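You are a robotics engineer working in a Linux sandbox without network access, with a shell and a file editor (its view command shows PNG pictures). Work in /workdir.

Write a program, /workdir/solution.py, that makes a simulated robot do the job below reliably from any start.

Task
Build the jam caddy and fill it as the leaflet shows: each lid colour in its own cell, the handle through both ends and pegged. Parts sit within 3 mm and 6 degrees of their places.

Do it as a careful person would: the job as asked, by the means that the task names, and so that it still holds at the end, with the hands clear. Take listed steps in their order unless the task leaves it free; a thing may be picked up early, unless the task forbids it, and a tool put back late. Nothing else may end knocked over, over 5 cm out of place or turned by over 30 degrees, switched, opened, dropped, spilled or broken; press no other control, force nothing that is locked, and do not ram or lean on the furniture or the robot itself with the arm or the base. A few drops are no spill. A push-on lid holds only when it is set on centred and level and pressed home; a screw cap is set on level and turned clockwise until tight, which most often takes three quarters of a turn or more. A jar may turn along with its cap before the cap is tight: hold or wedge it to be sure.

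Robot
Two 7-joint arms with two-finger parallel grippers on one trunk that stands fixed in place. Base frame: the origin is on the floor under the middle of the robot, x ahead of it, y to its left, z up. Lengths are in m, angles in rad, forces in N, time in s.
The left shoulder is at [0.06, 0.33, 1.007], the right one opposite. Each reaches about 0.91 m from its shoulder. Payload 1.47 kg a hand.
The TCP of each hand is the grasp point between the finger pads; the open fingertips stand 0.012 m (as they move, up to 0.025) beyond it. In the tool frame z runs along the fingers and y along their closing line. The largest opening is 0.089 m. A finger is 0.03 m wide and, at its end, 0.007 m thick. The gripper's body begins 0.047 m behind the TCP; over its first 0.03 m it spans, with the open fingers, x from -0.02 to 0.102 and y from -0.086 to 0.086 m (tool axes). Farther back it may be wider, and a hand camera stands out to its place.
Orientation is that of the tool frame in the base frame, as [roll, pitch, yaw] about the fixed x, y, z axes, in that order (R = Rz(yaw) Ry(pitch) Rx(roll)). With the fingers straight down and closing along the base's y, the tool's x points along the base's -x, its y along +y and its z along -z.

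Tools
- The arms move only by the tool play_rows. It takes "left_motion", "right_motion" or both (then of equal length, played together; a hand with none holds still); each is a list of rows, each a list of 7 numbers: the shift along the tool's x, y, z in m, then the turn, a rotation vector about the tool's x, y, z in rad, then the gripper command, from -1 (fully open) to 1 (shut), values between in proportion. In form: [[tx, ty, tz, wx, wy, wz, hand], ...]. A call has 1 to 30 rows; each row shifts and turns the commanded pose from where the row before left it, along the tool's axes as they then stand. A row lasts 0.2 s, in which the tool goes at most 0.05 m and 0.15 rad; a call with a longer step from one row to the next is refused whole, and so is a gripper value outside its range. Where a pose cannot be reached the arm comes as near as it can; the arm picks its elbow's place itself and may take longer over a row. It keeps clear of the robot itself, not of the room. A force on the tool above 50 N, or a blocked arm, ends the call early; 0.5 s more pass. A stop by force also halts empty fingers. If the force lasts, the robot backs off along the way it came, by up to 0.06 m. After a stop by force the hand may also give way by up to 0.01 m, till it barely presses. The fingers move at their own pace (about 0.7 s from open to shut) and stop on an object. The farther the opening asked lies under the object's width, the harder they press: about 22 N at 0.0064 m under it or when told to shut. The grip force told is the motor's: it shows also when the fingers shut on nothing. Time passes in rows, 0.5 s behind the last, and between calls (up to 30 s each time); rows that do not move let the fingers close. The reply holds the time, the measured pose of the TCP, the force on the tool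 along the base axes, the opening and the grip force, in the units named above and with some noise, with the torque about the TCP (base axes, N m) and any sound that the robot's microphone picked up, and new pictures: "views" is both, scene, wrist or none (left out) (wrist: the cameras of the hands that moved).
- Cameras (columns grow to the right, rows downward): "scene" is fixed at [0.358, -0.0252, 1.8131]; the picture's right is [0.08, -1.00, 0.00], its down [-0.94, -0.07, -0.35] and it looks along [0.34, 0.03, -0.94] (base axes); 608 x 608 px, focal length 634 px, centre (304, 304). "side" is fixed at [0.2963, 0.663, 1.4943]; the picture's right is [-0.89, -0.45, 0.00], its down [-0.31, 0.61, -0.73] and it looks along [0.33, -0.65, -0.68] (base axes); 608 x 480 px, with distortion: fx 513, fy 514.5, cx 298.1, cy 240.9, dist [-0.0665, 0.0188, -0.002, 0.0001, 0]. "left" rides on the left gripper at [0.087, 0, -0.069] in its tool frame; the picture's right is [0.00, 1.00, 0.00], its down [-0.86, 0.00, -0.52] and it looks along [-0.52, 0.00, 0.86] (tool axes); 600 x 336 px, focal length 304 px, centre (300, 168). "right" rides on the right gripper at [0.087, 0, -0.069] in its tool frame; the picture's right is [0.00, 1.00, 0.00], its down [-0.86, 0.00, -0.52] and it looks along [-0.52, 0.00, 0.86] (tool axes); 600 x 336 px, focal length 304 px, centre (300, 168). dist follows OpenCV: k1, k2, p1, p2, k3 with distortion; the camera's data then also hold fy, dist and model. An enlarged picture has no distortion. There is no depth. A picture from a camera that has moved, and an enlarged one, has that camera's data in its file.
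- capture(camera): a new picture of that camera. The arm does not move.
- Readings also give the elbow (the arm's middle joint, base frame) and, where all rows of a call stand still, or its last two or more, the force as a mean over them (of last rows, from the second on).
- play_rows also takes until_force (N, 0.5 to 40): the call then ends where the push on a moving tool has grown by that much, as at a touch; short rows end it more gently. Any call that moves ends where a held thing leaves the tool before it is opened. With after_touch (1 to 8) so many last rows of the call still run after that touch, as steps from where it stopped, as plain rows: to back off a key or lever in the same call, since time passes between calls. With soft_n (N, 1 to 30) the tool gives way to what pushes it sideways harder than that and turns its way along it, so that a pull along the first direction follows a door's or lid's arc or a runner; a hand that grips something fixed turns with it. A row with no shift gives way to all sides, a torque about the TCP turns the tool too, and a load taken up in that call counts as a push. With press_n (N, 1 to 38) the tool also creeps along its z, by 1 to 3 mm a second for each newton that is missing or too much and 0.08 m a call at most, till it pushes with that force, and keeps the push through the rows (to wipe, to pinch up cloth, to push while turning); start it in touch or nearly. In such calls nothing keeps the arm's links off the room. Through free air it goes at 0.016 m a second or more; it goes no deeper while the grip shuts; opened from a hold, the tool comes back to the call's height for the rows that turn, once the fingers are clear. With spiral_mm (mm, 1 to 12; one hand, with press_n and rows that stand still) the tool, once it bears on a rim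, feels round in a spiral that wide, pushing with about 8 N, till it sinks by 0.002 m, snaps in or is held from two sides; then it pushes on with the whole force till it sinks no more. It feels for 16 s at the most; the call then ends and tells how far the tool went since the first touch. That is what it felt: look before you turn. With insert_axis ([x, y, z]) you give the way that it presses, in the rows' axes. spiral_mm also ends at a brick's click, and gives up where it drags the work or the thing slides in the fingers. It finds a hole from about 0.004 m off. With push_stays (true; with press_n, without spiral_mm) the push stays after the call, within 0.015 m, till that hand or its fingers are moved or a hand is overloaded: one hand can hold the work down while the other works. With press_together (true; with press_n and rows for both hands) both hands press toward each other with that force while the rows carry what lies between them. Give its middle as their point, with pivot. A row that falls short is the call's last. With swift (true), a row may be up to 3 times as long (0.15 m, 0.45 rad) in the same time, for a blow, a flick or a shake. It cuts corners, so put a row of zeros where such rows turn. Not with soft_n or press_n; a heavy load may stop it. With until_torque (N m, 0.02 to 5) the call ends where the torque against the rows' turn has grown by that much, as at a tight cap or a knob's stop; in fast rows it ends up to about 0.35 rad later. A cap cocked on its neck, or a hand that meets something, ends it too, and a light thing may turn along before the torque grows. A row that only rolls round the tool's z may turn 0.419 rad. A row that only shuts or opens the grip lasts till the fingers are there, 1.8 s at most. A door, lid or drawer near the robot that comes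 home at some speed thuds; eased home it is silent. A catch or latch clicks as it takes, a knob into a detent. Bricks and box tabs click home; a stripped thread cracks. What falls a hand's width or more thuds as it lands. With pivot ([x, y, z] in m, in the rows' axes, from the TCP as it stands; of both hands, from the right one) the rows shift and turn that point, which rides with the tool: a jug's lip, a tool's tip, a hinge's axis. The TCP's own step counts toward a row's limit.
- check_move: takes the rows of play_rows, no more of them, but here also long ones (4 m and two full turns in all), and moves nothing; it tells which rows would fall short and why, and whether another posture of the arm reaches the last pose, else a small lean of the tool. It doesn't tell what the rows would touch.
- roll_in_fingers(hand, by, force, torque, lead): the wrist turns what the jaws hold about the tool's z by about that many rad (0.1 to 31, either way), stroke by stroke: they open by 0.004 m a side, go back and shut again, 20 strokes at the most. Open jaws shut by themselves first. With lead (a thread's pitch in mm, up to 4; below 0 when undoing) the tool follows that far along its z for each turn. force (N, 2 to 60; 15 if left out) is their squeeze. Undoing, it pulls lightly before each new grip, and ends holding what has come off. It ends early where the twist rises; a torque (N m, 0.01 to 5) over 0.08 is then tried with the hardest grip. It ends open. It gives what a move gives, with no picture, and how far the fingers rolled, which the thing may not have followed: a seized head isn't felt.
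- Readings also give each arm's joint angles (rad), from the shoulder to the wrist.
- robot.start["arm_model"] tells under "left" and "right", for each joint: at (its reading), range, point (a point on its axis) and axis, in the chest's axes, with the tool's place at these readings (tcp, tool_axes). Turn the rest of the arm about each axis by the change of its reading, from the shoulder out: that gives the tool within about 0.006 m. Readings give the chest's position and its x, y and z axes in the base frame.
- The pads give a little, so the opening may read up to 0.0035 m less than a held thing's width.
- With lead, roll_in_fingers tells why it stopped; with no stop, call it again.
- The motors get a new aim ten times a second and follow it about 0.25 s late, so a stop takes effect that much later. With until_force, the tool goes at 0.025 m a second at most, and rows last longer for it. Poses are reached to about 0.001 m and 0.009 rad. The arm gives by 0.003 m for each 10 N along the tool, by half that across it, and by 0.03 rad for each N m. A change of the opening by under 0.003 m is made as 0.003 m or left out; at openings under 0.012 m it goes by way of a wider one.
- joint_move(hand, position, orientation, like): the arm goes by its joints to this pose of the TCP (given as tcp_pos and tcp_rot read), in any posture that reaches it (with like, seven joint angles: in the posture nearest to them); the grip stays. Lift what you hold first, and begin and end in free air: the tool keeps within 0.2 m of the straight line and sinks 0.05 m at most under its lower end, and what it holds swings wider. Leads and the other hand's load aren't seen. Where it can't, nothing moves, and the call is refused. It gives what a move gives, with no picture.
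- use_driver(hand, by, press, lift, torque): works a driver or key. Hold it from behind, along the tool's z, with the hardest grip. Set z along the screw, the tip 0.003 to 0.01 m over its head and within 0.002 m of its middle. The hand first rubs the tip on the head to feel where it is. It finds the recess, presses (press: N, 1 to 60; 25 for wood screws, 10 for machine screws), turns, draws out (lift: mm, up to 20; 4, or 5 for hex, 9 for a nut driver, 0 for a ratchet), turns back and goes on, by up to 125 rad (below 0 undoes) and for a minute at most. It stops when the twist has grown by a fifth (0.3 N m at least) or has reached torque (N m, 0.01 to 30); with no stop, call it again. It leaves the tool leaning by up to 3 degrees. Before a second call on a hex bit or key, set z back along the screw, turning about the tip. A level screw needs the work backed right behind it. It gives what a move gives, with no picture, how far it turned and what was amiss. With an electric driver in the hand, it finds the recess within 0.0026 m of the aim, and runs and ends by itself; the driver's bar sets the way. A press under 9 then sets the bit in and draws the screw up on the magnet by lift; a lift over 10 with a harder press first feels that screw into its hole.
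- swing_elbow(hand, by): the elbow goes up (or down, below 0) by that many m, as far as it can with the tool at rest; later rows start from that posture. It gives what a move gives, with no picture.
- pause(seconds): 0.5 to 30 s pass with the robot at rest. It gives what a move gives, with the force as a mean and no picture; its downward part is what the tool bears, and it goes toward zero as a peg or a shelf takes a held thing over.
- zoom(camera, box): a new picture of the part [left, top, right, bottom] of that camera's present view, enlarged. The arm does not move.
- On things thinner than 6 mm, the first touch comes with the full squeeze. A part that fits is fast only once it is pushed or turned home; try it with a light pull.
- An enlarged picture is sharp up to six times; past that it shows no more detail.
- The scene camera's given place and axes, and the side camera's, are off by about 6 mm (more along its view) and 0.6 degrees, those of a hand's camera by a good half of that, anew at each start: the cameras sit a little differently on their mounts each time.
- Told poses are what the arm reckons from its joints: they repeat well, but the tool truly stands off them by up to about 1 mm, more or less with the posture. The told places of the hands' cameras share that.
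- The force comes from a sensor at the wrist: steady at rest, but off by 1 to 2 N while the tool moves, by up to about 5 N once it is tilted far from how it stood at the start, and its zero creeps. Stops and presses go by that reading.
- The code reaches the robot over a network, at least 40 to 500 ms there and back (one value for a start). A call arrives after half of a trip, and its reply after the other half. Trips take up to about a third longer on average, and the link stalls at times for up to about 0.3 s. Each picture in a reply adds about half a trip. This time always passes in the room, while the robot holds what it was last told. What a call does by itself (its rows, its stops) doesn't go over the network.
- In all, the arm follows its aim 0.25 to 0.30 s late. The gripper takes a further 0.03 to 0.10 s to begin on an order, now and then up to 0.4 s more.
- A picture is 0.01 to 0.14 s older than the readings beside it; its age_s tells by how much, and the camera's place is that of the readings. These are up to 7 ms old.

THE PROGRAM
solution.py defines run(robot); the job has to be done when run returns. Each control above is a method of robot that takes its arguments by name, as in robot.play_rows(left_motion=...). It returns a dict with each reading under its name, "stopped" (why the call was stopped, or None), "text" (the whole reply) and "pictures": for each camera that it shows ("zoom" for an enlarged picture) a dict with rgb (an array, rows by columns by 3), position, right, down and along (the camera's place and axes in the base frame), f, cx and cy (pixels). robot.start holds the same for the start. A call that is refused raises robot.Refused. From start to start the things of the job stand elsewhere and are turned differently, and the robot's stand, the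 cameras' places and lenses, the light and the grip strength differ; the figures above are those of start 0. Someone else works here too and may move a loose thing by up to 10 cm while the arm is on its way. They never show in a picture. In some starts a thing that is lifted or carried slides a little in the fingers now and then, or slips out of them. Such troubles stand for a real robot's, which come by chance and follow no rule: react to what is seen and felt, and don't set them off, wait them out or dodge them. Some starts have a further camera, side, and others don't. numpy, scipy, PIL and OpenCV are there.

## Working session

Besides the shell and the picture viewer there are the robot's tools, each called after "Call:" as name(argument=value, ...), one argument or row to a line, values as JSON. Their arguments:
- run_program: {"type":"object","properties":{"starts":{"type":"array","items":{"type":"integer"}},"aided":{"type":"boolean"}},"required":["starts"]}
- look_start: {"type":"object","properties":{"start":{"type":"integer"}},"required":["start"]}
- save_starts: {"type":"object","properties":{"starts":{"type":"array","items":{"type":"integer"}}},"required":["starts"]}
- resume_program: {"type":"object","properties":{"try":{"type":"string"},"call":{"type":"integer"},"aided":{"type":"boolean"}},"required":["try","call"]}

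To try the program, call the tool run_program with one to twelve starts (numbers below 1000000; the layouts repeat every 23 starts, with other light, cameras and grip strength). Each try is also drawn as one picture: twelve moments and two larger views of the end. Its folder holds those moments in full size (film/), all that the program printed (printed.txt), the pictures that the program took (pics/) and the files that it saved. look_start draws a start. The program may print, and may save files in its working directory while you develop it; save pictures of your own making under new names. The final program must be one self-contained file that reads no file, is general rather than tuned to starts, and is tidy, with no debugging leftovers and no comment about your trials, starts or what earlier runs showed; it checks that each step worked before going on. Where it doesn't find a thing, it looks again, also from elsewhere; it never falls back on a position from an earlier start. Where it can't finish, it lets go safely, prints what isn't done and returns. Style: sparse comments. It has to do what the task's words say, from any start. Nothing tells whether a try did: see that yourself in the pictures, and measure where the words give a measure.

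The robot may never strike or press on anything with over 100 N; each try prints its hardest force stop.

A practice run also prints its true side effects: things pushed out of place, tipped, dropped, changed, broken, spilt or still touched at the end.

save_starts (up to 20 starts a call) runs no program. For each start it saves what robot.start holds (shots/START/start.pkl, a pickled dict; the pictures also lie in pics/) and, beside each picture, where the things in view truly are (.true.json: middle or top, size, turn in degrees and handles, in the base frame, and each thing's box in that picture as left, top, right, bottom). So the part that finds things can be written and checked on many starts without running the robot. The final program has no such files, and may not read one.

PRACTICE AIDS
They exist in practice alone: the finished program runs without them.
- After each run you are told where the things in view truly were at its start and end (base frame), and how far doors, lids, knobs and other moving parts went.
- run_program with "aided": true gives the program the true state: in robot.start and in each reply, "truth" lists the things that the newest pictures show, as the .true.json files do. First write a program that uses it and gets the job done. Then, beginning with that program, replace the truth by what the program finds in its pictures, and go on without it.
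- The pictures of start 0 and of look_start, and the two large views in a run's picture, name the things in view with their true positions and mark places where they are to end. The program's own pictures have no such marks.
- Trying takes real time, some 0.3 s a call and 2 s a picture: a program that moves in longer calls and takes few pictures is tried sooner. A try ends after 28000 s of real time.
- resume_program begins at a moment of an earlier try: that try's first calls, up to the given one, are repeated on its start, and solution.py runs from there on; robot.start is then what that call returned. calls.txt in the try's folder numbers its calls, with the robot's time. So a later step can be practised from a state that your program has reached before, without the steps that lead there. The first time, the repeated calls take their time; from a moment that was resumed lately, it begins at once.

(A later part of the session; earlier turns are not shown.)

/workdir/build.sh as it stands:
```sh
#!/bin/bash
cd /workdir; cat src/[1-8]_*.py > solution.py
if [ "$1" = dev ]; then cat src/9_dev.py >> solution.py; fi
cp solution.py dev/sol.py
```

```bash
cd /workdir && cat src/4_world.py
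```

```text
# ---------------------------------------------------------------- what stands where

PARTS = ([("handle", "wood")] + [("jar", colour) for colour in LIDS]
         + 2 * [("slat", "paint")] + 2 * [("short divider", "pine")] + [("long divider", "pine")]
         + 2 * [("peg", "pink")])
RESTING = {"handle": 10.0, "peg": 1.0}
TABLE_EDGE, LEAFLET_FOOT = -320, 110
# How far a pose may be off, for the fits.
ON_BOARD, IN_CADDY = (6, 6, 0.5, 0, 0, 3), (1.5, 1.5, 2, 1, 1, 1)
IN_HAND, HANGING = (0.4, 3, 3, 3, 0.5, 0.3), (0.4, 3, 3, 0.25, 0.25, 0.3)
OWN_VIEW, FAR_VIEW = (0.3, 0.3, 0.3, 0.04, 0.04, 0.04), (1, 1, 1, 0.1, 0.1, 0.1)
HAND_MOUNT, SCENE_MOUNT = (3, 3, 3, 0.4, 0.4, 0.4), (6, 6, 10, 0.6, 0.6, 0.6)


def bare(view, thing, world):
    """The pixels that show the near part of the board, with nothing known on it but the thing."""
    taken = [(o.shape, view.place(o)) for o in world if o is not thing and o.kind not in ("board", "holder")]
    where = apply(inv(world[0].pose), view.ground(view.grid * view.size, BOARD_Z))
    near_part = (where[..., 0] > -252) & (where[..., 0] < 62) & (np.abs(where[..., 1]) < 455)
    near_part = cv2.resize(near_part.astype(np.float32), view.rgb.shape[1::-1]) > 0.5
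    return near_part & ~(view.cover(taken, 2) | view.cover(view.hand_shapes(), 5))


def match(view, thing, world, guesses, reach, turns, cell):
    """The score and pose of each place near the guesses at which the thing's colour shows."""
    known, like, shape = bare(view, thing, world), view.colour(thing.colour), MARKS.get(thing.kind, thing.shape)
    turns = (0,) if thing.kind in ROUND else turns
    return [peak for guess in guesses for peak in spot(view, shape, like, known, guess, reach, turns, cell)]


def hidden(view, thing, world):
    """Whether too little of the thing would show in the picture to judge by."""
    return len(view.tint(thing, world)) < len(MARKS.get(thing.kind, thing.shape).core) / 5


def stands(pose):
    return tilt(pose) < 0.5 and pose[2, 3] < BOARD_Z + 11


def levelled(shape, pose):
    """A plank's pose, turned the shortest way to lie flat."""
    axis = np.cross(pose[:3, 0] * np.copysign(1, pose[2, 0]), UP)
    return about(apply(pose, shape.middle), turn(*unit(axis) * np.degrees(np.arcsin(min(1, norm(axis)))))) @ pose


def rested(thing, pose, board):
    """The pose put down on the ground if it is close to it, and levelled if that of a plank that lies flat."""
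    corners = thing.shape.corners
    if thing.kind in PLANKS and np.ptp(apply(pose, corners)[:, 2]) < np.ptp(corners[:, 0]) + 6:
        pose = levelled(thing.shape, pose)
    height = height_over(board, apply(pose, corners), -5).min()
    return raised(pose, -height if height < 5.5 else 0)


def sight(view, thing, world, reach=0):
    """Fix a loose thing's pose from one picture, if it is within reach of where it was. Returns how well it shows."""
    before, standing = thing.pose, stands(thing.pose)
    starts = [(before, COARSE[2:])]
    if reach and standing:
        turns, cell = (span(6, 2), 1.0) if reach < 50 else (span(90, 5), 2.0)
        _, seen = match(view, thing, world, [before], reach, turns, cell)[0]
        if thing.kind == "frame":
            wide, turns = span(reach + 15, 1 + reach / 60), span(reach / 4, 1 + reach / 60)
            starts.append((scan([view], thing, world, wide, wide, 0, 0, 0, turns), COARSE[2:]))
        for thing.pose in (before, seen):
            turns = 0 if thing.kind in ROUND else span(4, 1)
            starts.append((scan([view], thing, world, span(10, 1), span(18, 1.5), 0, 0, 0, turns), FINE))
        starts.append((seen, COARSE))
    elif reach:
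        beside = np.array([shift(x, y) for x, y in itertools.product(span(5, 1), repeat=2)])
        starts.append((plainest([view], thing, world, beside @ before), FINE))
    share, tint = settle([view], thing, world, starts, ON_BOARD if standing else 6 * (0.7,))
    if not standing:
        thing.pose = rested(thing, thing.pose, world[0])
    coloured = thing.kind == "frame" or tint > (0.1 if share > 0.8 else 0.25)
    if share > (0.62 - 0.17 * tint if reach and standing else 0.45) and (coloured or share > 0.7 and not standing):
        return share
    thing.pose = before
    return 0.0


def register(views, frame, world):
    """Fit the mount of a hand's camera and the frame to that camera's pictures. Tells whether they match."""
    mount, start, results = views[0].mount, raised(frame.pose, BOARD_Z - frame.pose[2, 3]), []
    free = {frame: (6, 6, 0.2, 0, 0, 3), mount: HAND_MOUNT}
    for depth in span(14, 7):
        mount.pose, frame.pose = shift(z=depth), start
        frame.pose = scan(views[:1], frame, world, span(40, 2), span(40, 2), 0, 0, 0, span(3, 1.5))
        for count in range(len(views)):
            share, _ = fit(views[:count + 1], [frame], world, free, (10, 8) * (count > 0) + COARSE)[frame]
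        results.append((share, mount.pose, frame.pose))
    _, mount.pose, frame.pose = max(results, key=lambda result: result[0])
    return fit(views, [frame], world, free | {view: OWN_VIEW for view in views})[frame][0] > 0.65


def sunk(view, thing, world):
    """How deep the thing would reach into any other."""
    others = [o for o in world if o is not thing and o.kind != "holder" and (thing.kind, o.kind) != ("peg", "handle")]
    return -min(gap(thing.shape, thing.pose, o.shape, view.place(o)) for o in others)


def facing(views, T):
    """The picture that has this place nearest to its middle."""
    return min(views, key=lambda view: norm(view.project(T[:3, 3])[0] - view.size / 2))


def search(views, thing, world):
    """Look for a standing thing all over the board, by its colour and then its edges. Tells whether it shows."""
    tiles = [world[0].pose @ shift(x, y, RESTING.get(thing.kind, 0)) for x in (-190, -50) for y in span(420, 140)]
    owners = [facing(views, T) for T in tiles]
    results, tried = [], []
    for turns in ((0,), span(90, 10)):
        found = [(score, pose, view) for view in views for score, pose in
                 match(view, thing, world, [T for T, owner in zip(tiles, owners) if owner is view], 80, turns, 2.0)]
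        found.sort(key=lambda peak: -peak[0])
        for score, pose, view in found[:14]:
            if score >= found[0][0] / 2 and all(apart(thing.shape, pose, other) > 8 for other in tried):
                tried.append(pose)
                thing.pose = pose
                share = sight(view, thing, world, 15) * (sunk(view, thing, world) < 5)
                if share > 0.8:
                    return True
                results.append((share * (1 + 0.4 * tinted([view], thing, world)), share, thing.pose))
        _, share, thing.pose = max(results, key=lambda result: result[0])
        if share > (0.5 if thing.kind in (*ROUND, "frame") else 0.66):
            return True
    return False


def changed(view, before):
    """How much each pixel differs from an earlier picture of the same view, by more than a shadow would."""
    now, then = (np.log(cv2.GaussianBlur(v.rgb.astype(np.float32), (0, 0), 1.5) + 12) for v in (view, before))
    d = now - then - np.median(now - then, axis=(0, 1))
    return np.max([np.ptp(d, axis=2) / 0.22, d.mean(2) / 0.3, d.mean(2) / -1.2], axis=0).clip(0, 1)


def strays(view, thing, world, before=None):
    """Patches of the thing's colour that nothing known explains: area, place, picture and pixels of each."""
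    odd = bare(view, thing, world).astype(np.float32)
    if before:
        new = changed(view, before) * ~view.cover(view.hand_shapes(), 8)
        for other in (o for o in world if o.parent):
            new *= 1 - view.cover([(other.shape, view.place(other))], 3) * (view.colour(other.colour) > 0.2)
        if thing.colour == "pine":
            new *= 1 - view.cover([(o.shape, o.pose) for o in world if o.kind == "frame"], 8) * view.colour("brown")
        odd = np.maximum(odd, new)
    found, least = [], 0.06 * np.sort(np.ptp(MARKS.get(thing.kind, thing.shape).corners, axis=0))[1:].prod()
    for centre, _, pixels in blobs(cv2.GaussianBlur(view.colour(thing.colour) * odd, (0, 0), 1.5), 12):
        point = view.ground(centre, BOARD_Z + 20)
        area = len(pixels) * (view.project(point)[1] / view.f) ** 2
        if area > least and TABLE_EDGE < apply(inv(world[0].pose), point)[0] < LEAFLET_FOOT:
            found.append((area, point, view, pixels))
    return found


def placings(views, thing, pixels):
    """Poses of the thing's coloured part, unrolled, that lie behind these pixels of the last picture."""
    centre, heights = pixels.mean(0), BOARD_Z + np.arange(-6, 150, 3 if thing.kind in ROUND else 6)
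    if thing.kind in ROUND:
        poses, line = [shift(*views[-1].ground(centre, z)) for z in heights], span(3, 3)
    else:
        way = np.linalg.svd(pixels - centre, full_matrices=False)[2][0]
        ends = centre + np.outer(np.percentile((pixels - centre) @ way, (1, 99)), way)
        poses, length = [], np.ptp(thing.shape.corners[:, 1])
        for levels in itertools.product(heights, heights):
            a, b = map(views[-1].ground, ends, levels)
            x, y, z = unit(b - a)
            if norm(b - a) < length + 20:
                poses += [shift(*(a + b) / 2) @ turn(z=np.degrees(np.arctan2(-x, y))) @ turn(x=np.degrees(np.arcsin(z)))
                          @ shift(y=s * (length - norm(b - a)) / 2) for s in (-1, 0, 1)]
        line = span(length / 2 - 5, 8)
    if not poses:
        return np.zeros((0, 4, 4))
    poses, votes, seen = np.array(poses), 0, 1
    for view in views:
        uv = view.project(apply(poses, np.outer(line, (0, 1, 0))))[0]
        known = view.inside(uv) * (1 - sample(view.cover(view.hand_shapes(), 4).astype(np.float32), uv))
        votes, seen = votes + (known * sample(view.colour(thing.colour), uv)).sum(1), seen + known.sum(1)
    return poses[votes / seen > max(0.3, 0.8 * (votes / seen).max())]


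def neck(views, pose):
    """How plainly the pale neck of a lying jar shows between lid and jam."""
    crest = 23 * unit(pose[2, :3] * (1, 1, 0)) + np.outer((37, 51, 42, 44, 46), UP)
    lines = np.array([apply(pose @ turn(z=a), crest) for a in span(40, 20)])
    pale = np.vstack([sample(view.tones.min(2), view.project(lines)[0]) for view in views])
    return np.median(pale[:, 2:].max(1) - pale[:, :2].max(1))


def holes(views, pose):
    """How plainly the handle's holes show, dark against the wood on either side."""
    total = 0
    for view in views:
        face = 16 * (apply(inv(pose), view.pose[:3, 3])[2] > 8)
        uv = view.project(apply(pose, [[(0, s * PEG_Y + y, face) for y in (0, -8, 8)] for s in BOTH]))[0]
        light = sample(view.tones[..., 0], uv)
        total += view.inside(uv).all(1) @ (1 - light[:, 0] / light[:, 1:].min(1)).clip(0)
    return total


def recognise(views, thing, world, pixels):
    """Fit the thing, in any attitude, to a patch of its colour in the last picture. Tells whether it matches."""
    shape, mark, results = thing.shape, MARKS.get(thing.kind, thing.shape), []

    def below_ground(pose):
        return -height_over(world[0], apply(pose, shape.corners), -5).min()

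    def judge(pose):
        thing.pose = raised(pose, max(0.0, below_ground(pose)))
        thing.pose = scan(views, thing, world, span(10, 2), span(15, 2.5), span(12, 2), 0, 0, 0)
        share, _ = fit(views, [thing], world, {thing: (10, 10, 10, 15, 15, 15)}, COARSE)[thing]
        pose, tint = thing.pose, tinted(views, thing, world)
        explained = views[-1].cover([(shape, pose)], 4)[pixels[:, 1], pixels[:, 0]].mean()
        depth = max(sunk(views[0], thing, world[1:]), below_ground(pose) / 3)
        thing.pose = raised(pose, 3.5)  # So that its edges on the ground count too.
        weight = sum(view.edges(thing, world)[-1].sum() for view in views)
        worth = (share - 0.35) * weight * (0.5 + tint) * (0.5 + explained) * np.clip(1.5 - depth / 4, 0.1, 1)
        plain = share > 0.5 and tint > (0.1 if share > 0.7 else 0.4)
        results.append((worth, plain and explained > 0.5 and depth < 3, pose))

    poses = placings(views, thing, pixels)
    if not len(poses):
        return False
    if thing.kind in ROUND:
        attitudes = [np.eye(4), turn(x=180)] + [turn(z=a) @ turn(x=b) for a in range(0, 360, 30) for b in (45, 90)]
    else:
        attitudes = [turn(y=a) for a in range(0, 180, 15)]
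    for T in attitudes:
        rolled = poses @ T @ shift(*-mark.middle)
        thing.pose = rolled[len(rolled) // 2]
        judge(plainest(views, thing, world, rolled))
    flip = about((mark if thing.kind == "peg" else shape).middle, turn(y=180))
    for _, _, pose in sorted(results, key=lambda result: -result[0])[:3]:
        judge(pose @ flip)
    _, matches, pose = max(results, key=lambda result: result[0])
    if thing.kind == "handle":
        pose = max(pose, pose @ about(shape.middle, turn(y=90)), key=lambda T: holes(views, T))
    if thing.kind == "jar" and 45 < tilt(pose) < 135:
        pose = max(pose, pose @ flip, key=lambda T: neck(views, T))
    elif thing.kind in ("jar", "slat", "handle"):
        pose = min(pose, pose @ flip, key=tilt)
    elif thing.kind == "peg" and 70 < tilt(pose) < 100 and apply(pose, mark.middle)[2] < BOARD_Z + 12:
        axis = unit(np.cross(UP, pose[:3, 2]))  # It rests on the side of its head, which is the heavier end.
        pose = about(apply(pose, mark.middle), turn(*axis * (90 - tilt(pose)))) @ pose
    thing.pose = rested(thing, pose, world[0])
    return matches
```

```bash
cd /workdir && ./build.sh && cp -r src keep/src_051 && cp solution.py keep/solution_051.py && grep -c "" solution.py && grep -n -i -E "truth|debug|pickle|open\(" solution.py
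```

```text
2064
```

Call:
run_program(
  starts=[2001,2002,2003,2004,2005,2006,2007,2008,2009,2010,2011,2012],
  aided=false,
)

```text
start 2001: the program ran to its end; ended at 987 s after 628 calls; force stops 0; side effects: none; picture: runs/051_start2001/film.png
truly, at the start (base frame, m): caddy frame middle [0.746, 0.0, 0.795], turned -91.0 degrees; side slat middle [0.599, 0.302, 0.748], turned -91.0 degrees; side slat middle [0.654, 0.301, 0.748], turned -91.0 degrees; long divider middle [0.712, 0.301, 0.748], turned -91.0 degrees; short divider middle [0.772, 0.37, 0.748], turned -91.0 degrees; short divider middle [0.771, 0.225, 0.748], turned -91.0 degrees; strawberry jam jar middle [0.683, -0.294, 0.76], turned -116.0 degrees; apricot jam jar middle [0.597, -0.378, 0.76], turned -99.0 degrees; plum jam jar middle [0.684, -0.209, 0.76], turned -82.0 degrees; gooseberry jam jar middle [0.598, -0.293, 0.76], turned -115.0 degrees; blueberry jam jar middle [0.682, -0.379, 0.76], turned -98.0 degrees; lemon jam jar middle [0.599, -0.208, 0.76], turned -81.0 degrees; handle bar middle [0.763, -0.29, 0.749], turned -91.0 degrees; peg middle [0.603, 0.162, 0.752], turned -91.0 degrees; peg middle [0.673, 0.161, 0.752], turned -91.0 degrees
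truly, at the end (base frame, m): caddy frame middle [0.618, 0.007, 0.795], turned -90.0 degrees; side slat middle [0.678, 0.006, 0.756], turned -90.0 degrees; side slat middle [0.559, 0.007, 0.756], turned -90.0 degrees; long divider middle [0.618, 0.006, 0.756], turned -90.0 degrees; short divider middle [0.619, 0.034, 0.756], turned 180.0 degrees; short divider middle [0.618, -0.021, 0.756], turned 0.0 degrees; strawberry jam jar middle [0.588, 0.063, 0.768], turned -115.0 degrees; apricot jam jar middle [0.587, 0.007, 0.768], turned -67.0 degrees; plum jam jar middle [0.587, -0.049, 0.768], turned -82.0 degrees; gooseberry jam jar middle [0.649, 0.063, 0.768], turned -99.0 degrees; blueberry jam jar middle [0.649, 0.007, 0.768], turned 3.0 degrees; lemon jam jar middle [0.648, -0.049, 0.768], turned -80.0 degrees; handle bar middle [0.618, 0.006, 0.838], turned -90.0 degrees; peg middle [0.619, 0.108, 0.844], turned -103.0 degrees; peg middle [0.618, -0.096, 0.844], turned 179.0 degrees; cream work board middle [0.806, 0.0, 0.738], turned -91.0 degrees
The caddy is built and filled.

start 2002: the program ran to its end; ended at 1084 s after 587 calls; force stops 0; side effects: none; picture: runs/051_start2002/film.png
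truly, at the start (base frame, m): caddy frame middle [0.743, 0.02, 0.795], turned -87.0 degrees; side slat middle [0.576, 0.311, 0.748], turned -87.0 degrees; side slat middle [0.631, 0.314, 0.748], turned -87.0 degrees; long divider middle [0.689, 0.317, 0.748], turned -87.0 degrees; short divider middle [0.744, 0.39, 0.748], turned -87.0 degrees; short divider middle [0.752, 0.245, 0.748], turned -87.0 degrees; strawberry jam jar middle [0.7, -0.278, 0.76], turned -112.0 degrees; apricot jam jar middle [0.62, -0.368, 0.76], turned -95.0 degrees; plum jam jar middle [0.695, -0.193, 0.76], turned -78.0 degrees; gooseberry jam jar middle [0.615, -0.283, 0.76], turned -111.0 degrees; blueberry jam jar middle [0.705, -0.363, 0.76], turned -94.0 degrees; lemon jam jar middle [0.61, -0.198, 0.76], turned -77.0 degrees; handle bar middle [0.779, -0.269, 0.749], turned -87.0 degrees; peg middle [0.589, 0.171, 0.752], turned -87.0 degrees; peg middle [0.659, 0.175, 0.752], turned -87.0 degrees
truly, at the end (base frame, m): caddy frame middle [0.618, 0.012, 0.795], turned -91.0 degrees; side slat middle [0.677, 0.011, 0.756], turned -91.0 degrees; side slat middle [0.559, 0.013, 0.756], turned -91.0 degrees; long divider middle [0.617, 0.011, 0.756], turned -91.0 degrees; short divider middle [0.617, -0.016, 0.756], turned 179.0 degrees; short divider middle [0.617, 0.039, 0.756], turned -1.0 degrees; strawberry jam jar middle [0.588, 0.069, 0.768], turned -116.0 degrees; apricot jam jar middle [0.587, 0.013, 0.768], turned -68.0 degrees; plum jam jar middle [0.587, -0.042, 0.768], turned -82.0 degrees; gooseberry jam jar middle [0.649, 0.068, 0.768], turned -100.0 degrees; blueberry jam jar middle [0.649, 0.011, 0.768], turned 52.0 degrees; lemon jam jar middle [0.648, -0.043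, 0.768], turned -80.0 degrees; handle bar middle [0.618, 0.011, 0.838], turned -91.0 degrees; peg middle [0.619, 0.113, 0.844], turned -105.0 degrees; peg middle [0.616, -0.091, 0.844], turned 165.0 degrees; cream work board middle [0.803, 0.023, 0.738], turned -87.0 degrees
The caddy is built and filled.

start 2003: the program ran to its end; ended at 939 s after 608 calls; force stops 0; side effects: none; picture: runs/051_start2003/film.png
truly, at the start (base frame, m): caddy frame middle [0.716, 0.061, 0.795], turned -89.0 degrees; side slat middle [0.559, 0.357, 0.748], turned -89.0 degrees; side slat middle [0.614, 0.359, 0.748], turned -89.0 degrees; long divider middle [0.672, 0.36, 0.748], turned -89.0 degrees; short divider middle [0.73, 0.431, 0.748], turned -89.0 degrees; short divider middle [0.733, 0.286, 0.748], turned -89.0 degrees; strawberry jam jar middle [0.662, -0.236, 0.76], turned -114.0 degrees; apricot jam jar middle [0.579, -0.322, 0.76], turned -97.0 degrees; plum jam jar middle [0.66, -0.151, 0.76], turned -80.0 degrees; gooseberry jam jar middle [0.577, -0.237, 0.76], turned -113.0 degrees; blueberry jam jar middle [0.664, -0.321, 0.76], turned -96.0 degrees; lemon jam jar middle [0.575, -0.152, 0.76], turned -79.0 degrees; handle bar middle [0.742, -0.229, 0.749], turned -89.0 degrees; peg middle [0.567, 0.218, 0.752], turned -89.0 degrees; peg middle [0.637, 0.219, 0.752], turned -89.0 degrees; cream work board middle [0.776, 0.062, 0.738], turned -89.0 degrees
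truly, at the end (base frame, m): caddy frame middle [0.589, 0.065, 0.795], turned -89.0 degrees; side slat middle [0.648, 0.065, 0.756], turned -89.0 degrees; side slat middle [0.53, 0.065, 0.756], turned -89.0 degrees; long divider middle [0.589, 0.064, 0.756], turned -89.0 degrees; short divider middle [0.589, 0.037, 0.756], turned -179.0 degrees; short divider middle [0.589, 0.092, 0.756], turned 0.0 degrees; strawberry jam jar middle [0.557, 0.12, 0.768], turned -113.0 degrees; apricot jam jar middle [0.558, 0.064, 0.768], turned 9.0 degrees; plum jam jar middle [0.559, 0.01, 0.768], turned -82.0 degrees; gooseberry jam jar middle [0.619, 0.121, 0.768], turned -99.0 degrees; blueberry jam jar middle [0.619, 0.065, 0.768], turned 51.0 degrees; lemon jam jar middle [0.62, 0.01, 0.768], turned -79.0 degrees; handle bar middle [0.588, 0.065, 0.838], turned -90.0 degrees; peg middle [0.588, 0.167, 0.844], turned -104.0 degrees; peg middle [0.589, -0.037, 0.844], turned 180.0 degrees; cream work board middle [0.776, 0.062, 0.738], turned -89.0 degrees
The caddy is built and filled.

start 2004: the program ran to its end; ended at 1004 s after 639 calls; force stops 0; side effects: none; picture: runs/051_start2004/film.png
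truly, at the start (base frame, m): caddy frame middle [0.745, -0.028, 0.795], turned -92.0 degrees; side slat middle [0.606, 0.277, 0.748], turned -92.0 degrees; side slat middle [0.661, 0.275, 0.748], turned -92.0 degrees; long divider middle [0.719, 0.273, 0.748], turned -92.0 degrees; short divider middle [0.78, 0.341, 0.748], turned -92.0 degrees; short divider middle [0.775, 0.196, 0.748], turned -92.0 degrees; strawberry jam jar middle [0.675, -0.321, 0.76], turned -117.0 degrees; apricot jam jar middle [0.587, -0.403, 0.76], turned -100.0 degrees; plum jam jar middle [0.678, -0.236, 0.76], turned -83.0 degrees; gooseberry jam jar middle [0.59, -0.318, 0.76], turned -116.0 degrees; blueberry jam jar middle [0.672, -0.406, 0.76], turned -99.0 degrees; lemon jam jar middle [0.593, -0.233, 0.76], turned -82.0 degrees; handle bar middle [0.755, -0.319, 0.749], turned -92.0 degrees; peg middle [0.606, 0.137, 0.752], turned -92.0 degrees; peg middle [0.676, 0.134, 0.752], turned -92.0 degrees
truly, at the end (base frame, m): caddy frame middle [0.613, -0.018, 0.795], turned -90.0 degrees; side slat middle [0.672, -0.018, 0.756], turned -90.0 degrees; side slat middle [0.554, -0.018, 0.756], turned -90.0 degrees; long divider middle [0.613, -0.019, 0.756], turned -90.0 degrees; short divider middle [0.614, 0.009, 0.756], turned 180.0 degrees; short divider middle [0.613, -0.046, 0.756], turned 0.0 degrees; strawberry jam jar middle [0.583, 0.037, 0.768], turned -115.0 degrees; apricot jam jar middle [0.583, -0.017, 0.768], turned -68.0 degrees; plum jam jar middle [0.583, -0.074, 0.768], turned -83.0 degrees; gooseberry jam jar middle [0.645, 0.037, 0.768], turned -99.0 degrees; blueberry jam jar middle [0.644, -0.018, 0.768], turned 54.0 degrees; lemon jam jar middle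 [0.643, -0.073, 0.768], turned -80.0 degrees; handle bar middle [0.613, -0.019, 0.838], turned 90.0 degrees; peg middle [0.614, 0.083, 0.844], turned -104.0 degrees; peg middle [0.613, -0.12, 0.844], turned -105.0 degrees; cream work board middle [0.805, -0.03, 0.738], turned -92.0 degrees
The caddy is built and filled.

start 2005: the program ran to its end; ended at 1068 s after 658 calls; force stops 0; side effects: none; picture: runs/051_start2005/film.png
truly, at the start (base frame, m): caddy frame middle [0.731, -0.01, 0.795], turned -92.0 degrees; side slat middle [0.589, 0.294, 0.748], turned -92.0 degrees; side slat middle [0.644, 0.293, 0.748], turned -92.0 degrees; long divider middle [0.702, 0.291, 0.748], turned -92.0 degrees; short divider middle [0.763, 0.359, 0.748], turned -92.0 degrees; short divider middle [0.759, 0.214, 0.748], turned -92.0 degrees; strawberry jam jar middle [0.663, -0.303, 0.76], turned -117.0 degrees; apricot jam jar middle [0.576, -0.386, 0.76], turned -100.0 degrees; plum jam jar middle [0.665, -0.218, 0.76], turned -83.0 degrees; gooseberry jam jar middle [0.578, -0.301, 0.76], turned -116.0 degrees; blueberry jam jar middle [0.661, -0.388, 0.76], turned -99.0 degrees; lemon jam jar middle [0.58, -0.216, 0.76], turned -82.0 degrees; handle bar middle [0.743, -0.3, 0.749], turned -92.0 degrees; peg middle [0.59, 0.154, 0.752], turned -92.0 degrees; peg middle [0.66, 0.152, 0.752], turned -92.0 degrees
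truly, at the end (base frame, m): caddy frame middle [0.609, -0.006, 0.795], turned -90.0 degrees; side slat middle [0.668, -0.006, 0.756], turned -90.0 degrees; side slat middle [0.55, -0.006, 0.756], turned -90.0 degrees; long divider middle [0.609, -0.006, 0.756], turned -90.0 degrees; short divider middle [0.609, 0.021, 0.756], turned 180.0 degrees; short divider middle [0.609, -0.035, 0.756], turned 0.0 degrees; strawberry jam jar middle [0.58, 0.05, 0.768], turned -115.0 degrees; apricot jam jar middle [0.579, -0.007, 0.768], turned -68.0 degrees; plum jam jar middle [0.578, -0.061, 0.768], turned -82.0 degrees; gooseberry jam jar middle [0.64, 0.049, 0.768], turned -101.0 degrees; blueberry jam jar middle [0.64, -0.006, 0.768], turned 66.0 degrees; lemon jam jar middle [0.64, -0.062, 0.768], turned -73.0 degrees; handle bar middle [0.609, -0.007, 0.838], turned -90.0 degrees; peg middle [0.61, 0.095, 0.844], turned -105.0 degrees; peg middle [0.609, -0.109, 0.844], turned 179.0 degrees; cream work board middle [0.791, -0.012, 0.738], turned -92.0 degrees
Trying again: the yellow jar has slipped from the fingers.
The caddy is built and filled.

start 2006: the program ran to its end; ended at 1191 s after 753 calls; force stops 0; side effects: none; picture: runs/051_start2006/film.png
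truly, at the start (base frame, m): caddy frame middle [0.724, -0.042, 0.795], turned -93.0 degrees; side slat middle [0.587, 0.264, 0.748], turned -93.0 degrees; side slat middle [0.642, 0.262, 0.748], turned -93.0 degrees; long divider middle [0.7, 0.259, 0.748], turned -93.0 degrees; short divider middle [0.763, 0.326, 0.748], turned -93.0 degrees; short divider middle [0.756, 0.181, 0.748], turned -93.0 degrees; strawberry jam jar middle [0.65, -0.334, 0.76], turned -118.0 degrees; apricot jam jar middle [0.562, -0.415, 0.76], turned -101.0 degrees; plum jam jar middle [0.654, -0.249, 0.76], turned -84.0 degrees; gooseberry jam jar middle [0.565, -0.33, 0.76], turned -117.0 degrees; blueberry jam jar middle [0.646, -0.419, 0.76], turned -100.0 degrees; lemon jam jar middle [0.569, -0.245, 0.76], turned -83.0 degrees; handle bar middle [0.73, -0.333, 0.749], turned -93.0 degrees; peg middle [0.586, 0.124, 0.752], turned -93.0 degrees; peg middle [0.656, 0.121, 0.752], turned -93.0 degrees; cream work board middle [0.784, -0.045, 0.738], turned -93.0 degrees
truly, at the end (base frame, m): caddy frame middle [0.601, -0.036, 0.795], turned -90.0 degrees; side slat middle [0.66, -0.036, 0.756], turned -90.0 degrees; side slat middle [0.542, -0.036, 0.756], turned -90.0 degrees; long divider middle [0.601, -0.036, 0.756], turned -90.0 degrees; short divider middle [0.6, -0.009, 0.756], turned 180.0 degrees; short divider middle [0.601, -0.064, 0.756], turned 0.0 degrees; strawberry jam jar middle [0.57, 0.019, 0.768], turned -115.0 degrees; apricot jam jar middle [0.571, -0.036, 0.768], turned -69.0 degrees; plum jam jar middle [0.571, -0.092, 0.768], turned -81.0 degrees; gooseberry jam jar middle [0.632, 0.02, 0.768], turned -99.0 degrees; blueberry jam jar middle [0.632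, -0.036, 0.768], turned 68.0 degrees; lemon jam jar middle [0.632, -0.091, 0.768], turned -110.0 degrees; handle bar middle [0.601, -0.036, 0.838], turned -90.0 degrees; peg middle [0.602, 0.066, 0.844], turned -103.0 degrees; peg middle [0.601, -0.138, 0.844], turned -120.0 degrees; cream work board middle [0.784, -0.045, 0.738], turned -93.0 degrees
Trying again: the long divider has slipped from the fingers.
Trying again: the handle has slipped from the fingers.
The caddy is built and filled.

start 2007: the program ran to its end; ended at 1131 s after 753 calls; force stops 0; side effects: none; picture: runs/051_start2007/film.png
truly, at the start (base frame, m): caddy frame middle [0.742, 0.017, 0.795], turned -89.0 degrees; side slat middle [0.589, 0.316, 0.748], turned -89.0 degrees; side slat middle [0.644, 0.316, 0.748], turned -89.0 degrees; long divider middle [0.702, 0.317, 0.748], turned -89.0 degrees; short divider middle [0.76, 0.387, 0.748], turned -89.0 degrees; short divider middle [0.762, 0.242, 0.748], turned -89.0 degrees; strawberry jam jar middle [0.685, -0.278, 0.76], turned -114.0 degrees; apricot jam jar middle [0.601, -0.364, 0.76], turned -97.0 degrees; plum jam jar middle [0.684, -0.193, 0.76], turned -80.0 degrees; gooseberry jam jar middle [0.6, -0.279, 0.76], turned -113.0 degrees; blueberry jam jar middle [0.686, -0.363, 0.76], turned -96.0 degrees; lemon jam jar middle [0.599, -0.194, 0.76], turned -79.0 degrees; handle bar middle [0.765, -0.273, 0.749], turned -89.0 degrees; peg middle [0.595, 0.176, 0.752], turned -89.0 degrees; peg middle [0.665, 0.176, 0.752], turned -89.0 degrees
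truly, at the end (base frame, m): caddy frame middle [0.612, 0.018, 0.795], turned -90.0 degrees; side slat middle [0.671, 0.018, 0.756], turned -90.0 degrees; side slat middle [0.553, 0.018, 0.756], turned -90.0 degrees; long divider middle [0.612, 0.018, 0.756], turned -90.0 degrees; short divider middle [0.612, -0.01, 0.756], turned -179.0 degrees; short divider middle [0.611, 0.046, 0.756], turned 0.0 degrees; strawberry jam jar middle [0.582, 0.074, 0.768], turned -116.0 degrees; apricot jam jar middle [0.582, 0.018, 0.768], turned -22.0 degrees; plum jam jar middle [0.581, -0.037, 0.768], turned -84.0 degrees; gooseberry jam jar middle [0.49, -0.305, 0.751], turned -31.0 degrees; blueberry jam jar middle [0.644, 0.019, 0.768], turned -95.0 degrees; lemon jam jar middle [0.644, -0.038, 0.768], turned -77.0 degrees; handle bar middle [0.765, -0.273, 0.749], turned -89.0 degrees; peg middle [0.595, 0.176, 0.752], turned -89.0 degrees; peg middle [0.665, 0.176, 0.752], turned -89.0 degrees; cream work board middle [0.802, 0.018, 0.738], turned -89.0 degrees
Trying again: the orange jar has slipped from the fingers.
Trying again: the green jar has slipped from the fingers.
Trying again: the green jar is not to be found.
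Trying again: the green jar is not to be found.
Trying again: the green jar is not to be found.
Trying again: the green jar is not to be found.
Trying again: the green jar is not to be found.
Trying again: the green jar is not to be found.
Not done, because the green jar is not to be found. Still to be set in: green jar, handle, peg, peg.

start 2008: the program ran to its end; ended at 1052 s after 709 calls; force stops 0; side effects: none; picture: runs/051_start2008/film.png
truly, at the start (base frame, m): caddy frame middle [0.737, -0.038, 0.795], turned -92.0 degrees; side slat middle [0.597, 0.267, 0.748], turned -92.0 degrees; side slat middle [0.652, 0.265, 0.748], turned -92.0 degrees; long divider middle [0.71, 0.263, 0.748], turned -92.0 degrees; short divider middle [0.772, 0.331, 0.748], turned -92.0 degrees; short divider middle [0.767, 0.186, 0.748], turned -92.0 degrees; strawberry jam jar middle [0.667, -0.331, 0.76], turned -117.0 degrees; apricot jam jar middle [0.579, -0.413, 0.76], turned -100.0 degrees; plum jam jar middle [0.67, -0.246, 0.76], turned -83.0 degrees; gooseberry jam jar middle [0.582, -0.328, 0.76], turned -116.0 degrees; blueberry jam jar middle [0.664, -0.416, 0.76], turned -99.0 degrees; lemon jam jar middle [0.585, -0.243, 0.76], turned -82.0 degrees; handle bar middle [0.747, -0.329, 0.749], turned -92.0 degrees; peg middle [0.597, 0.127, 0.752], turned -92.0 degrees; peg middle [0.667, 0.124, 0.752], turned -92.0 degrees; cream work board middle [0.797, -0.04, 0.738], turned -92.0 degrees
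truly, at the end (base frame, m): caddy frame middle [0.609, -0.04, 0.795], turned -89.0 degrees; side slat middle [0.668, -0.04, 0.756], turned -89.0 degrees; side slat middle [0.55, -0.041, 0.756], turned -89.0 degrees; long divider middle [0.609, -0.041, 0.756], turned -89.0 degrees; short divider middle [0.608, -0.013, 0.756], turned -179.0 degrees; short divider middle [0.609, -0.068, 0.756], turned 1.0 degrees; strawberry jam jar middle [0.578, 0.015, 0.768], turned -114.0 degrees; apricot jam jar middle [0.579, -0.041, 0.768], turned -65.0 degrees; plum jam jar middle [0.579, -0.097, 0.768], turned -80.0 degrees; gooseberry jam jar middle [0.64, 0.016, 0.768], turned -100.0 degrees; blueberry jam jar middle [0.64, -0.039, 0.768], turned 66.0 degrees; lemon jam jar middle [0.642, -0.095, 0.768], turned -79.0 degrees; handle bar middle [0.609, -0.039, 0.838], turned 91.0 degrees; peg middle [0.607, 0.062, 0.844], turned -103.0 degrees; peg middle [0.611, -0.141, 0.844], turned -116.0 degrees; cream work board middle [0.797, -0.04, 0.738], turned -92.0 degrees
Trying again: the frame does not match its pictures.
Trying again: the long divider has slipped from the fingers.
The caddy is built and filled.

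start 2009: the program ran to its end; ended at 889 s after 629 calls; force stops 0; side effects: none; picture: runs/051_start2009/film.png
truly, at the start (base frame, m): caddy frame middle [0.732, -0.077, 0.795], turned -93.0 degrees; side slat middle [0.601, 0.231, 0.748], turned -93.0 degrees; side slat middle [0.656, 0.228, 0.748], turned -93.0 degrees; long divider middle [0.714, 0.224, 0.748], turned -93.0 degrees; short divider middle [0.777, 0.291, 0.748], turned -93.0 degrees; short divider middle [0.768, 0.146, 0.748], turned -93.0 degrees; strawberry jam jar middle [0.655, -0.368, 0.76], turned -118.0 degrees; apricot jam jar middle [0.564, -0.448, 0.76], turned -101.0 degrees; plum jam jar middle [0.66, -0.283, 0.76], turned -84.0 degrees; gooseberry jam jar middle [0.57, -0.363, 0.76], turned -117.0 degrees; blueberry jam jar middle [0.649, -0.453, 0.76], turned -100.0 degrees; lemon jam jar middle [0.575, -0.278, 0.76], turned -83.0 degrees; handle bar middle [0.735, -0.368, 0.749], turned -93.0 degrees; peg middle [0.597, 0.091, 0.752], turned -93.0 degrees; peg middle [0.667, 0.087, 0.752], turned -93.0 degrees
truly, at the end (base frame, m): caddy frame middle [0.612, -0.068, 0.795], turned -90.0 degrees; side slat middle [0.671, -0.068, 0.756], turned -90.0 degrees; side slat middle [0.553, -0.069, 0.756], turned -90.0 degrees; long divider middle [0.612, -0.068, 0.756], turned -90.0 degrees; short divider middle [0.613, -0.041, 0.756], turned -180.0 degrees; short divider middle [0.613, -0.096, 0.756], turned 0.0 degrees; strawberry jam jar middle [0.581, -0.012, 0.768], turned -114.0 degrees; apricot jam jar middle [0.581, -0.068, 0.768], turned -72.0 degrees; plum jam jar middle [0.582, -0.123, 0.768], turned -83.0 degrees; gooseberry jam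 jar middle [0.643, -0.011, 0.768], turned -99.0 degrees; blueberry jam jar middle [0.642, -0.067, 0.768], turned 67.0 degrees; lemon jam jar middle [0.643, -0.122, 0.768], turned -80.0 degrees; handle bar middle [0.612, -0.068, 0.838], turned 90.0 degrees; peg middle [0.611, 0.034, 0.844], turned -101.0 degrees; peg middle [0.612, -0.17, 0.844], turned -100.0 degrees; cream work board middle [0.792, -0.081, 0.738], turned -93.0 degrees
The caddy is built and filled.

start 2010: the program ran to its end; ended at 1310 s after 708 calls; force stops 0; side effects: none; picture: runs/051_start2010/film.png
truly, at the start (base frame, m): caddy frame middle [0.743, -0.07, 0.795], turned -93.0 degrees; side slat middle [0.607, 0.236, 0.748], turned -93.0 degrees; side slat middle [0.662, 0.234, 0.748], turned -93.0 degrees; long divider middle [0.72, 0.231, 0.748], turned -93.0 degrees; short divider middle [0.782, 0.299, 0.748], turned -93.0 degrees; short divider middle [0.776, 0.154, 0.748], turned -93.0 degrees; strawberry jam jar middle [0.67, -0.362, 0.76], turned -118.0 degrees; apricot jam jar middle [0.582, -0.443, 0.76], turned -101.0 degrees; plum jam jar middle [0.674, -0.277, 0.76], turned -84.0 degrees; gooseberry jam jar middle [0.585, -0.358, 0.76], turned -117.0 degrees; blueberry jam jar middle [0.667, -0.447, 0.76], turned -100.0 degrees; lemon jam jar middle [0.589, -0.273, 0.76], turned -83.0 degrees; handle bar middle [0.75, -0.361, 0.749], turned -93.0 degrees; peg middle [0.606, 0.096, 0.752], turned -93.0 degrees; peg middle [0.676, 0.093, 0.752], turned -93.0 degrees
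truly, at the end (base frame, m): caddy frame middle [0.621, -0.058, 0.795], turned -90.0 degrees; side slat middle [0.68, -0.058, 0.756], turned -90.0 degrees; side slat middle [0.562, -0.057, 0.756], turned -90.0 degrees; long divider middle [0.621, -0.058, 0.756], turned -90.0 degrees; short divider middle [0.621, -0.031, 0.756], turned 180.0 degrees; short divider middle [0.621, -0.086, 0.756], turned 0.0 degrees; strawberry jam jar middle [0.591, -0.001, 0.768], turned -115.0 degrees; apricot jam jar middle [0.59, -0.057, 0.768], turned -69.0 degrees; plum jam jar middle [0.592, -0.114, 0.768], turned -83.0 degrees; gooseberry jam jar middle [0.653, -0.001, 0.768], turned -89.0 degrees; blueberry jam jar middle [0.653, -0.057, 0.768], turned 65.0 degrees; lemon jam jar middle [0.654, -0.113, 0.768], turned -81.0 degrees; handle bar middle [0.621, -0.058, 0.838], turned 90.0 degrees; peg middle [0.621, 0.043, 0.844], turned -104.0 degrees; peg middle [0.622, -0.159, 0.844], turned -102.0 degrees; cream work board middle [0.803, -0.073, 0.738], turned -93.0 degrees
Trying again: the short divider has slipped from the fingers.
Trying again: the green jar has slipped from the fingers.
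The caddy is built and filled.

start 2011: the program ran to its end; ended at 1429 s after 835 calls; force stops 0; side effects: none; picture: runs/051_start2011/film.png
truly, at the start (base frame, m): caddy frame middle [0.731, -0.041, 0.795], turned -88.0 degrees; side slat middle [0.571, 0.254, 0.748], turned -88.0 degrees; side slat middle [0.626, 0.255, 0.748], turned -88.0 degrees; long divider middle [0.684, 0.257, 0.748], turned -88.0 degrees; short divider middle [0.74, 0.329, 0.748], turned -88.0 degrees; short divider middle [0.745, 0.184, 0.748], turned -88.0 degrees; strawberry jam jar middle [0.681, -0.338, 0.76], turned -113.0 degrees; apricot jam jar middle [0.599, -0.426, 0.76], turned -96.0 degrees; plum jam jar middle [0.678, -0.253, 0.76], turned -79.0 degrees; gooseberry jam jar middle [0.596, -0.341, 0.76], turned -112.0 degrees; blueberry jam jar middle [0.684, -0.423, 0.76], turned -95.0 degrees; lemon jam jar middle [0.593, -0.256, 0.76], turned -78.0 degrees; handle bar middle [0.761, -0.33, 0.749], turned -88.0 degrees; peg middle [0.581, 0.114, 0.752], turned -88.0 degrees; peg middle [0.651, 0.116, 0.752], turned -88.0 degrees
truly, at the end (base frame, m): caddy frame middle [0.618, -0.038, 0.795], turned -90.0 degrees; side slat middle [0.677, -0.037, 0.756], turned -90.0 degrees; side slat middle [0.559, -0.038, 0.756], turned -90.0 degrees; long divider middle [0.618, -0.038, 0.756], turned -90.0 degrees; short divider middle [0.618, -0.066, 0.756], turned 0.0 degrees; short divider middle [0.618, -0.01, 0.756], turned 0.0 degrees; strawberry jam jar middle [0.587, 0.019, 0.768], turned -115.0 degrees; apricot jam jar middle [0.587, -0.038, 0.768], turned -66.0 degrees; plum jam jar middle [0.588, -0.092, 0.768], turned -79.0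 degrees; gooseberry jam jar middle [0.649, 0.018, 0.768], turned -78.0 degrees; blueberry jam jar middle [0.649, -0.037, 0.768], turned -57.0 degrees; lemon jam jar middle [0.651, -0.093, 0.768], turned -80.0 degrees; handle bar middle [0.618, -0.036, 0.838], turned 90.0 degrees; peg middle [0.618, 0.065, 0.844], turned -101.0 degrees; peg middle [0.619, -0.138, 0.844], turned -106.0 degrees; cream work board middle [0.791, -0.039, 0.738], turned -88.0 degrees
Trying again: the short divider has slipped from the fingers.
Trying again: the blue jar has slipped from the fingers.
Trying again: the blue jar has slipped from the fingers.
Trying again: the blue jar has slipped from the fingers.
The caddy is built and filled.

start 2012: the program ran to its end; ended at 943 s after 624 calls; force stops 0; side effects: none; picture: runs/051_start2012/film.png
truly, at the start (base frame, m): caddy frame middle [0.721, -0.025, 0.795], turned -92.0 degrees; side slat middle [0.583, 0.28, 0.748], turned -92.0 degrees; side slat middle [0.638, 0.278, 0.748], turned -92.0 degrees; long divider middle [0.696, 0.276, 0.748], turned -92.0 degrees; short divider middle [0.758, 0.344, 0.748], turned -92.0 degrees; short divider middle [0.752, 0.199, 0.748], turned -92.0 degrees; strawberry jam jar middle [0.65, -0.318, 0.76], turned -117.0 degrees; apricot jam jar middle [0.561, -0.399, 0.76], turned -100.0 degrees; plum jam jar middle [0.653, -0.233, 0.76], turned -83.0 degrees; gooseberry jam jar middle [0.565, -0.314, 0.76], turned -116.0 degrees; blueberry jam jar middle [0.646, -0.403, 0.76], turned -99.0 degrees; lemon jam jar middle [0.568, -0.229, 0.76], turned -82.0 degrees; handle bar middle [0.73, -0.316, 0.749], turned -92.0 degrees; peg middle [0.582, 0.14, 0.752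], turned -92.0 degrees; peg middle [0.652, 0.138, 0.752], turned -92.0 degrees
truly, at the end (base frame, m): caddy frame middle [0.607, -0.024, 0.795], turned -90.0 degrees; side slat middle [0.667, -0.024, 0.756], turned -90.0 degrees; side slat middle [0.548, -0.023, 0.756], turned -90.0 degrees; long divider middle [0.607, -0.024, 0.756], turned -90.0 degrees; short divider middle [0.607, 0.003, 0.756], turned 180.0 degrees; short divider middle [0.607, -0.052, 0.756], turned 0.0 degrees; strawberry jam jar middle [0.576, 0.032, 0.768], turned -114.0 degrees; apricot jam jar middle [0.577, -0.023, 0.768], turned 22.0 degrees; plum jam jar middle [0.577, -0.078, 0.768], turned -81.0 degrees; gooseberry jam jar middle [0.638, 0.033, 0.768], turned -99.0 degrees; blueberry jam jar middle [0.637, -0.023, 0.768], turned 67.0 degrees; lemon jam jar middle [0.639, -0.079, 0.768], turned -80.0 degrees; handle bar middle [0.607, -0.024, 0.838], turned 90.0 degrees; peg middle [0.607, 0.078, 0.844], turned -105.0 degrees; peg middle [0.607, -0.126, 0.844], turned -120.0 degrees; cream work board middle [0.781, -0.028, 0.738], turned -92.0 degrees
The caddy is built and filled.
```

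View /workdir/runs/051_start2007/film.png

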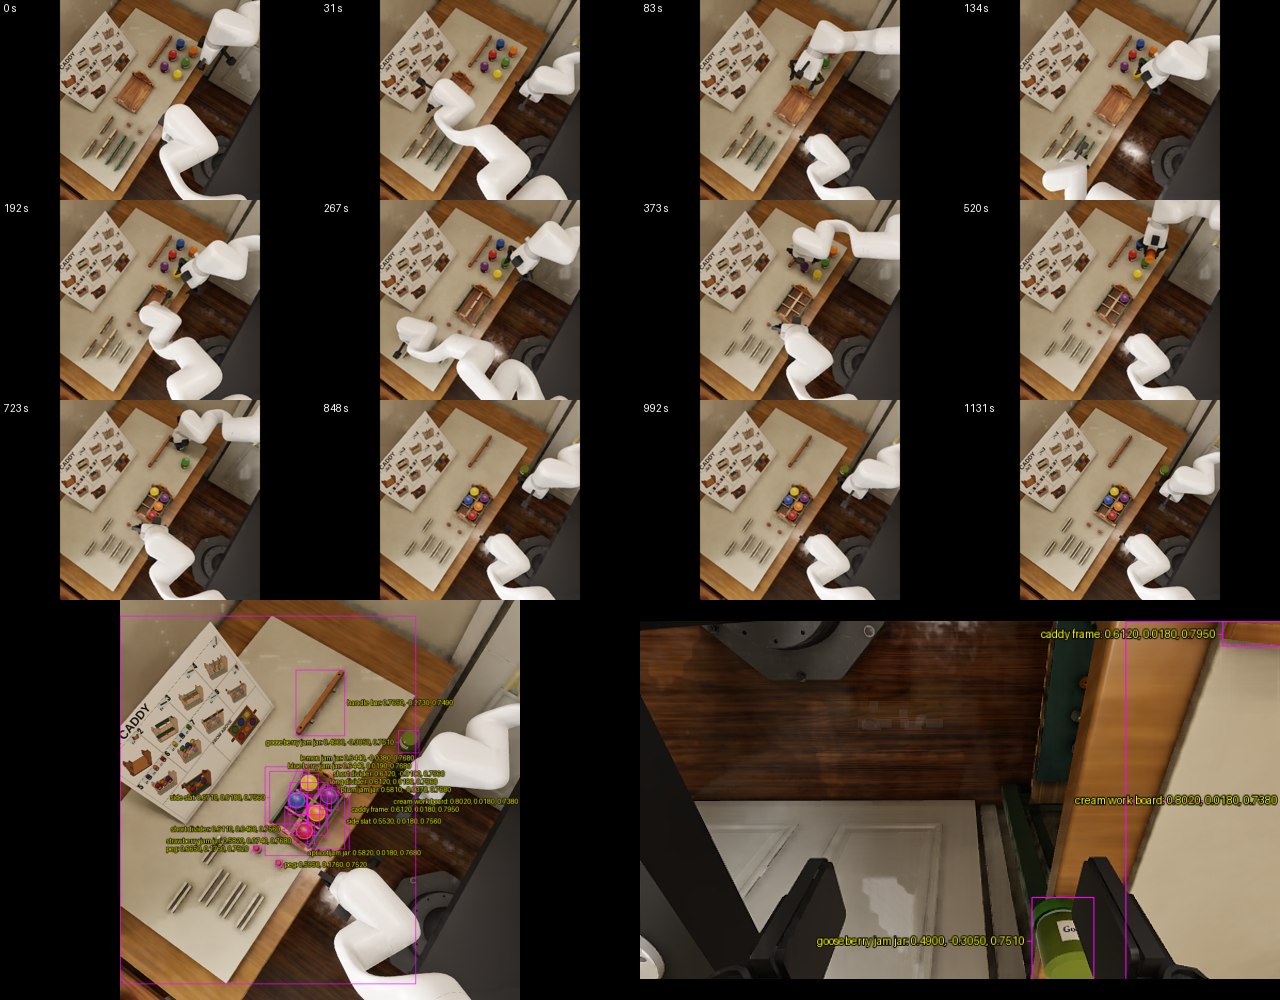

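```bash
cd /workdir; ls runs/051_start2007 runs/051_start2007/film | tr '\n' ' '; echo; ls runs/051_start2007/pics | grep png | tail -90 | tr '\n' ' '; echo; grep -n -i "left the\|stop" runs/051_start2007/calls.txt | cut -c1-160 | head; head -5 runs/051_start2007/calls.txt | cut -c1-200
```

```text
runs/051_start2007: calls.txt film film.png pics printed.txt solution.py  runs/051_start2007/film: 00_0s.png 01_31s.png 02_83s.png 03_134s.png 04_192s.png 05_267s.png 06_373s.png 07_520s.png 08_723s.png 09_848s.png 10_992s.png 11_1131s.png 
576_zoom.png 577_zoom.png 578_zoom.png 579_zoom.png 580_zoom.png 581_zoom.png 582_zoom.png 584_right.png 586_right.png 591_right.png 593_right.png 598_left.png 600_left.png 604_left.png 606_left.png 614_zoom.png 615_zoom.png 616_zoom.png 617_zoom.png 618_zoom.png 619_zoom.png 620_zoom.png 622_right.png 625_right.png 630_right.png 632_right.png 636_left.png 638_left.png 643_left.png 645_left.png 653_zoom.png 654_zoom.png 655_zoom.png 656_zoom.png 657_zoom.png 658_zoom.png 659_zoom.png 661_right.png 664_right.png 669_right.png 671_right.png 675_left.png 677_left.png 682_left.png 684_left.png 691_zoom.png 692_zoom.png 693_zoom.png 694_zoom.png 695_zoom.png 696_zoom.png 697_zoom.png 699_right.png 701_right.png 707_right.png 709_right.png 715_left.png 717_left.png 722_left.png 724_left.png 731_zoom.png 732_zoom.png 733_zoom.png 734_zoom.png 735_zoom.png 736_zoom.png 737_zoom.png 739_right.png 741_right.png 746_right.png 748_right.png 753_left.png 755_left.png 760_left.png 762_left.png 769_zoom.png 770_zoom.png 771_zoom.png 772_zoom.png 773_zoom.png 774_zoom.png 775_zoom.png 777_right.png 779_right.png 783_right.png 785_right.png 791_left.png 793_left.png 798_left.png 800_left.png 
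1 2.8 s joint_move
2 5.4 s joint_move
3 5.5 s capture
4 5.8 s zoom
5 6.0 s zoom
```

```bash
cd /workdir/runs/051_start2007/pics && python3 - <<'E'
import cv2,numpy as np
fs=['772_zoom.png','773_zoom.png','777_right.png','779_right.png','783_right.png','785_right.png']
ims=[cv2.imread(f) for f in fs]
print([i.shape for i in ims])
a=np.hstack([cv2.resize(i,(600,600)) for i in ims[:2]])
b=np.hstack(ims[2:4]); c=np.hstack(ims[4:6])
cv2.imwrite('/tmp/v.png',np.vstack([a,b,c]))
E
cat 772_zoom.json | head -c 600
```

```text
[(608, 608, 3), (608, 608, 3), (336, 600, 3), (336, 600, 3), (336, 600, 3), (336, 600, 3)]
{"position": [0.4351, 0.2181, 1.8079], "right": [-0.8288, -0.5595, 0.0], "down": [-0.5393, 0.7989, -0.2662], "along": [0.1489, -0.2206, -0.9639], "f": 973.5, "cx": 478.8, "cy": 129.2, "age_s": 0.046}
```

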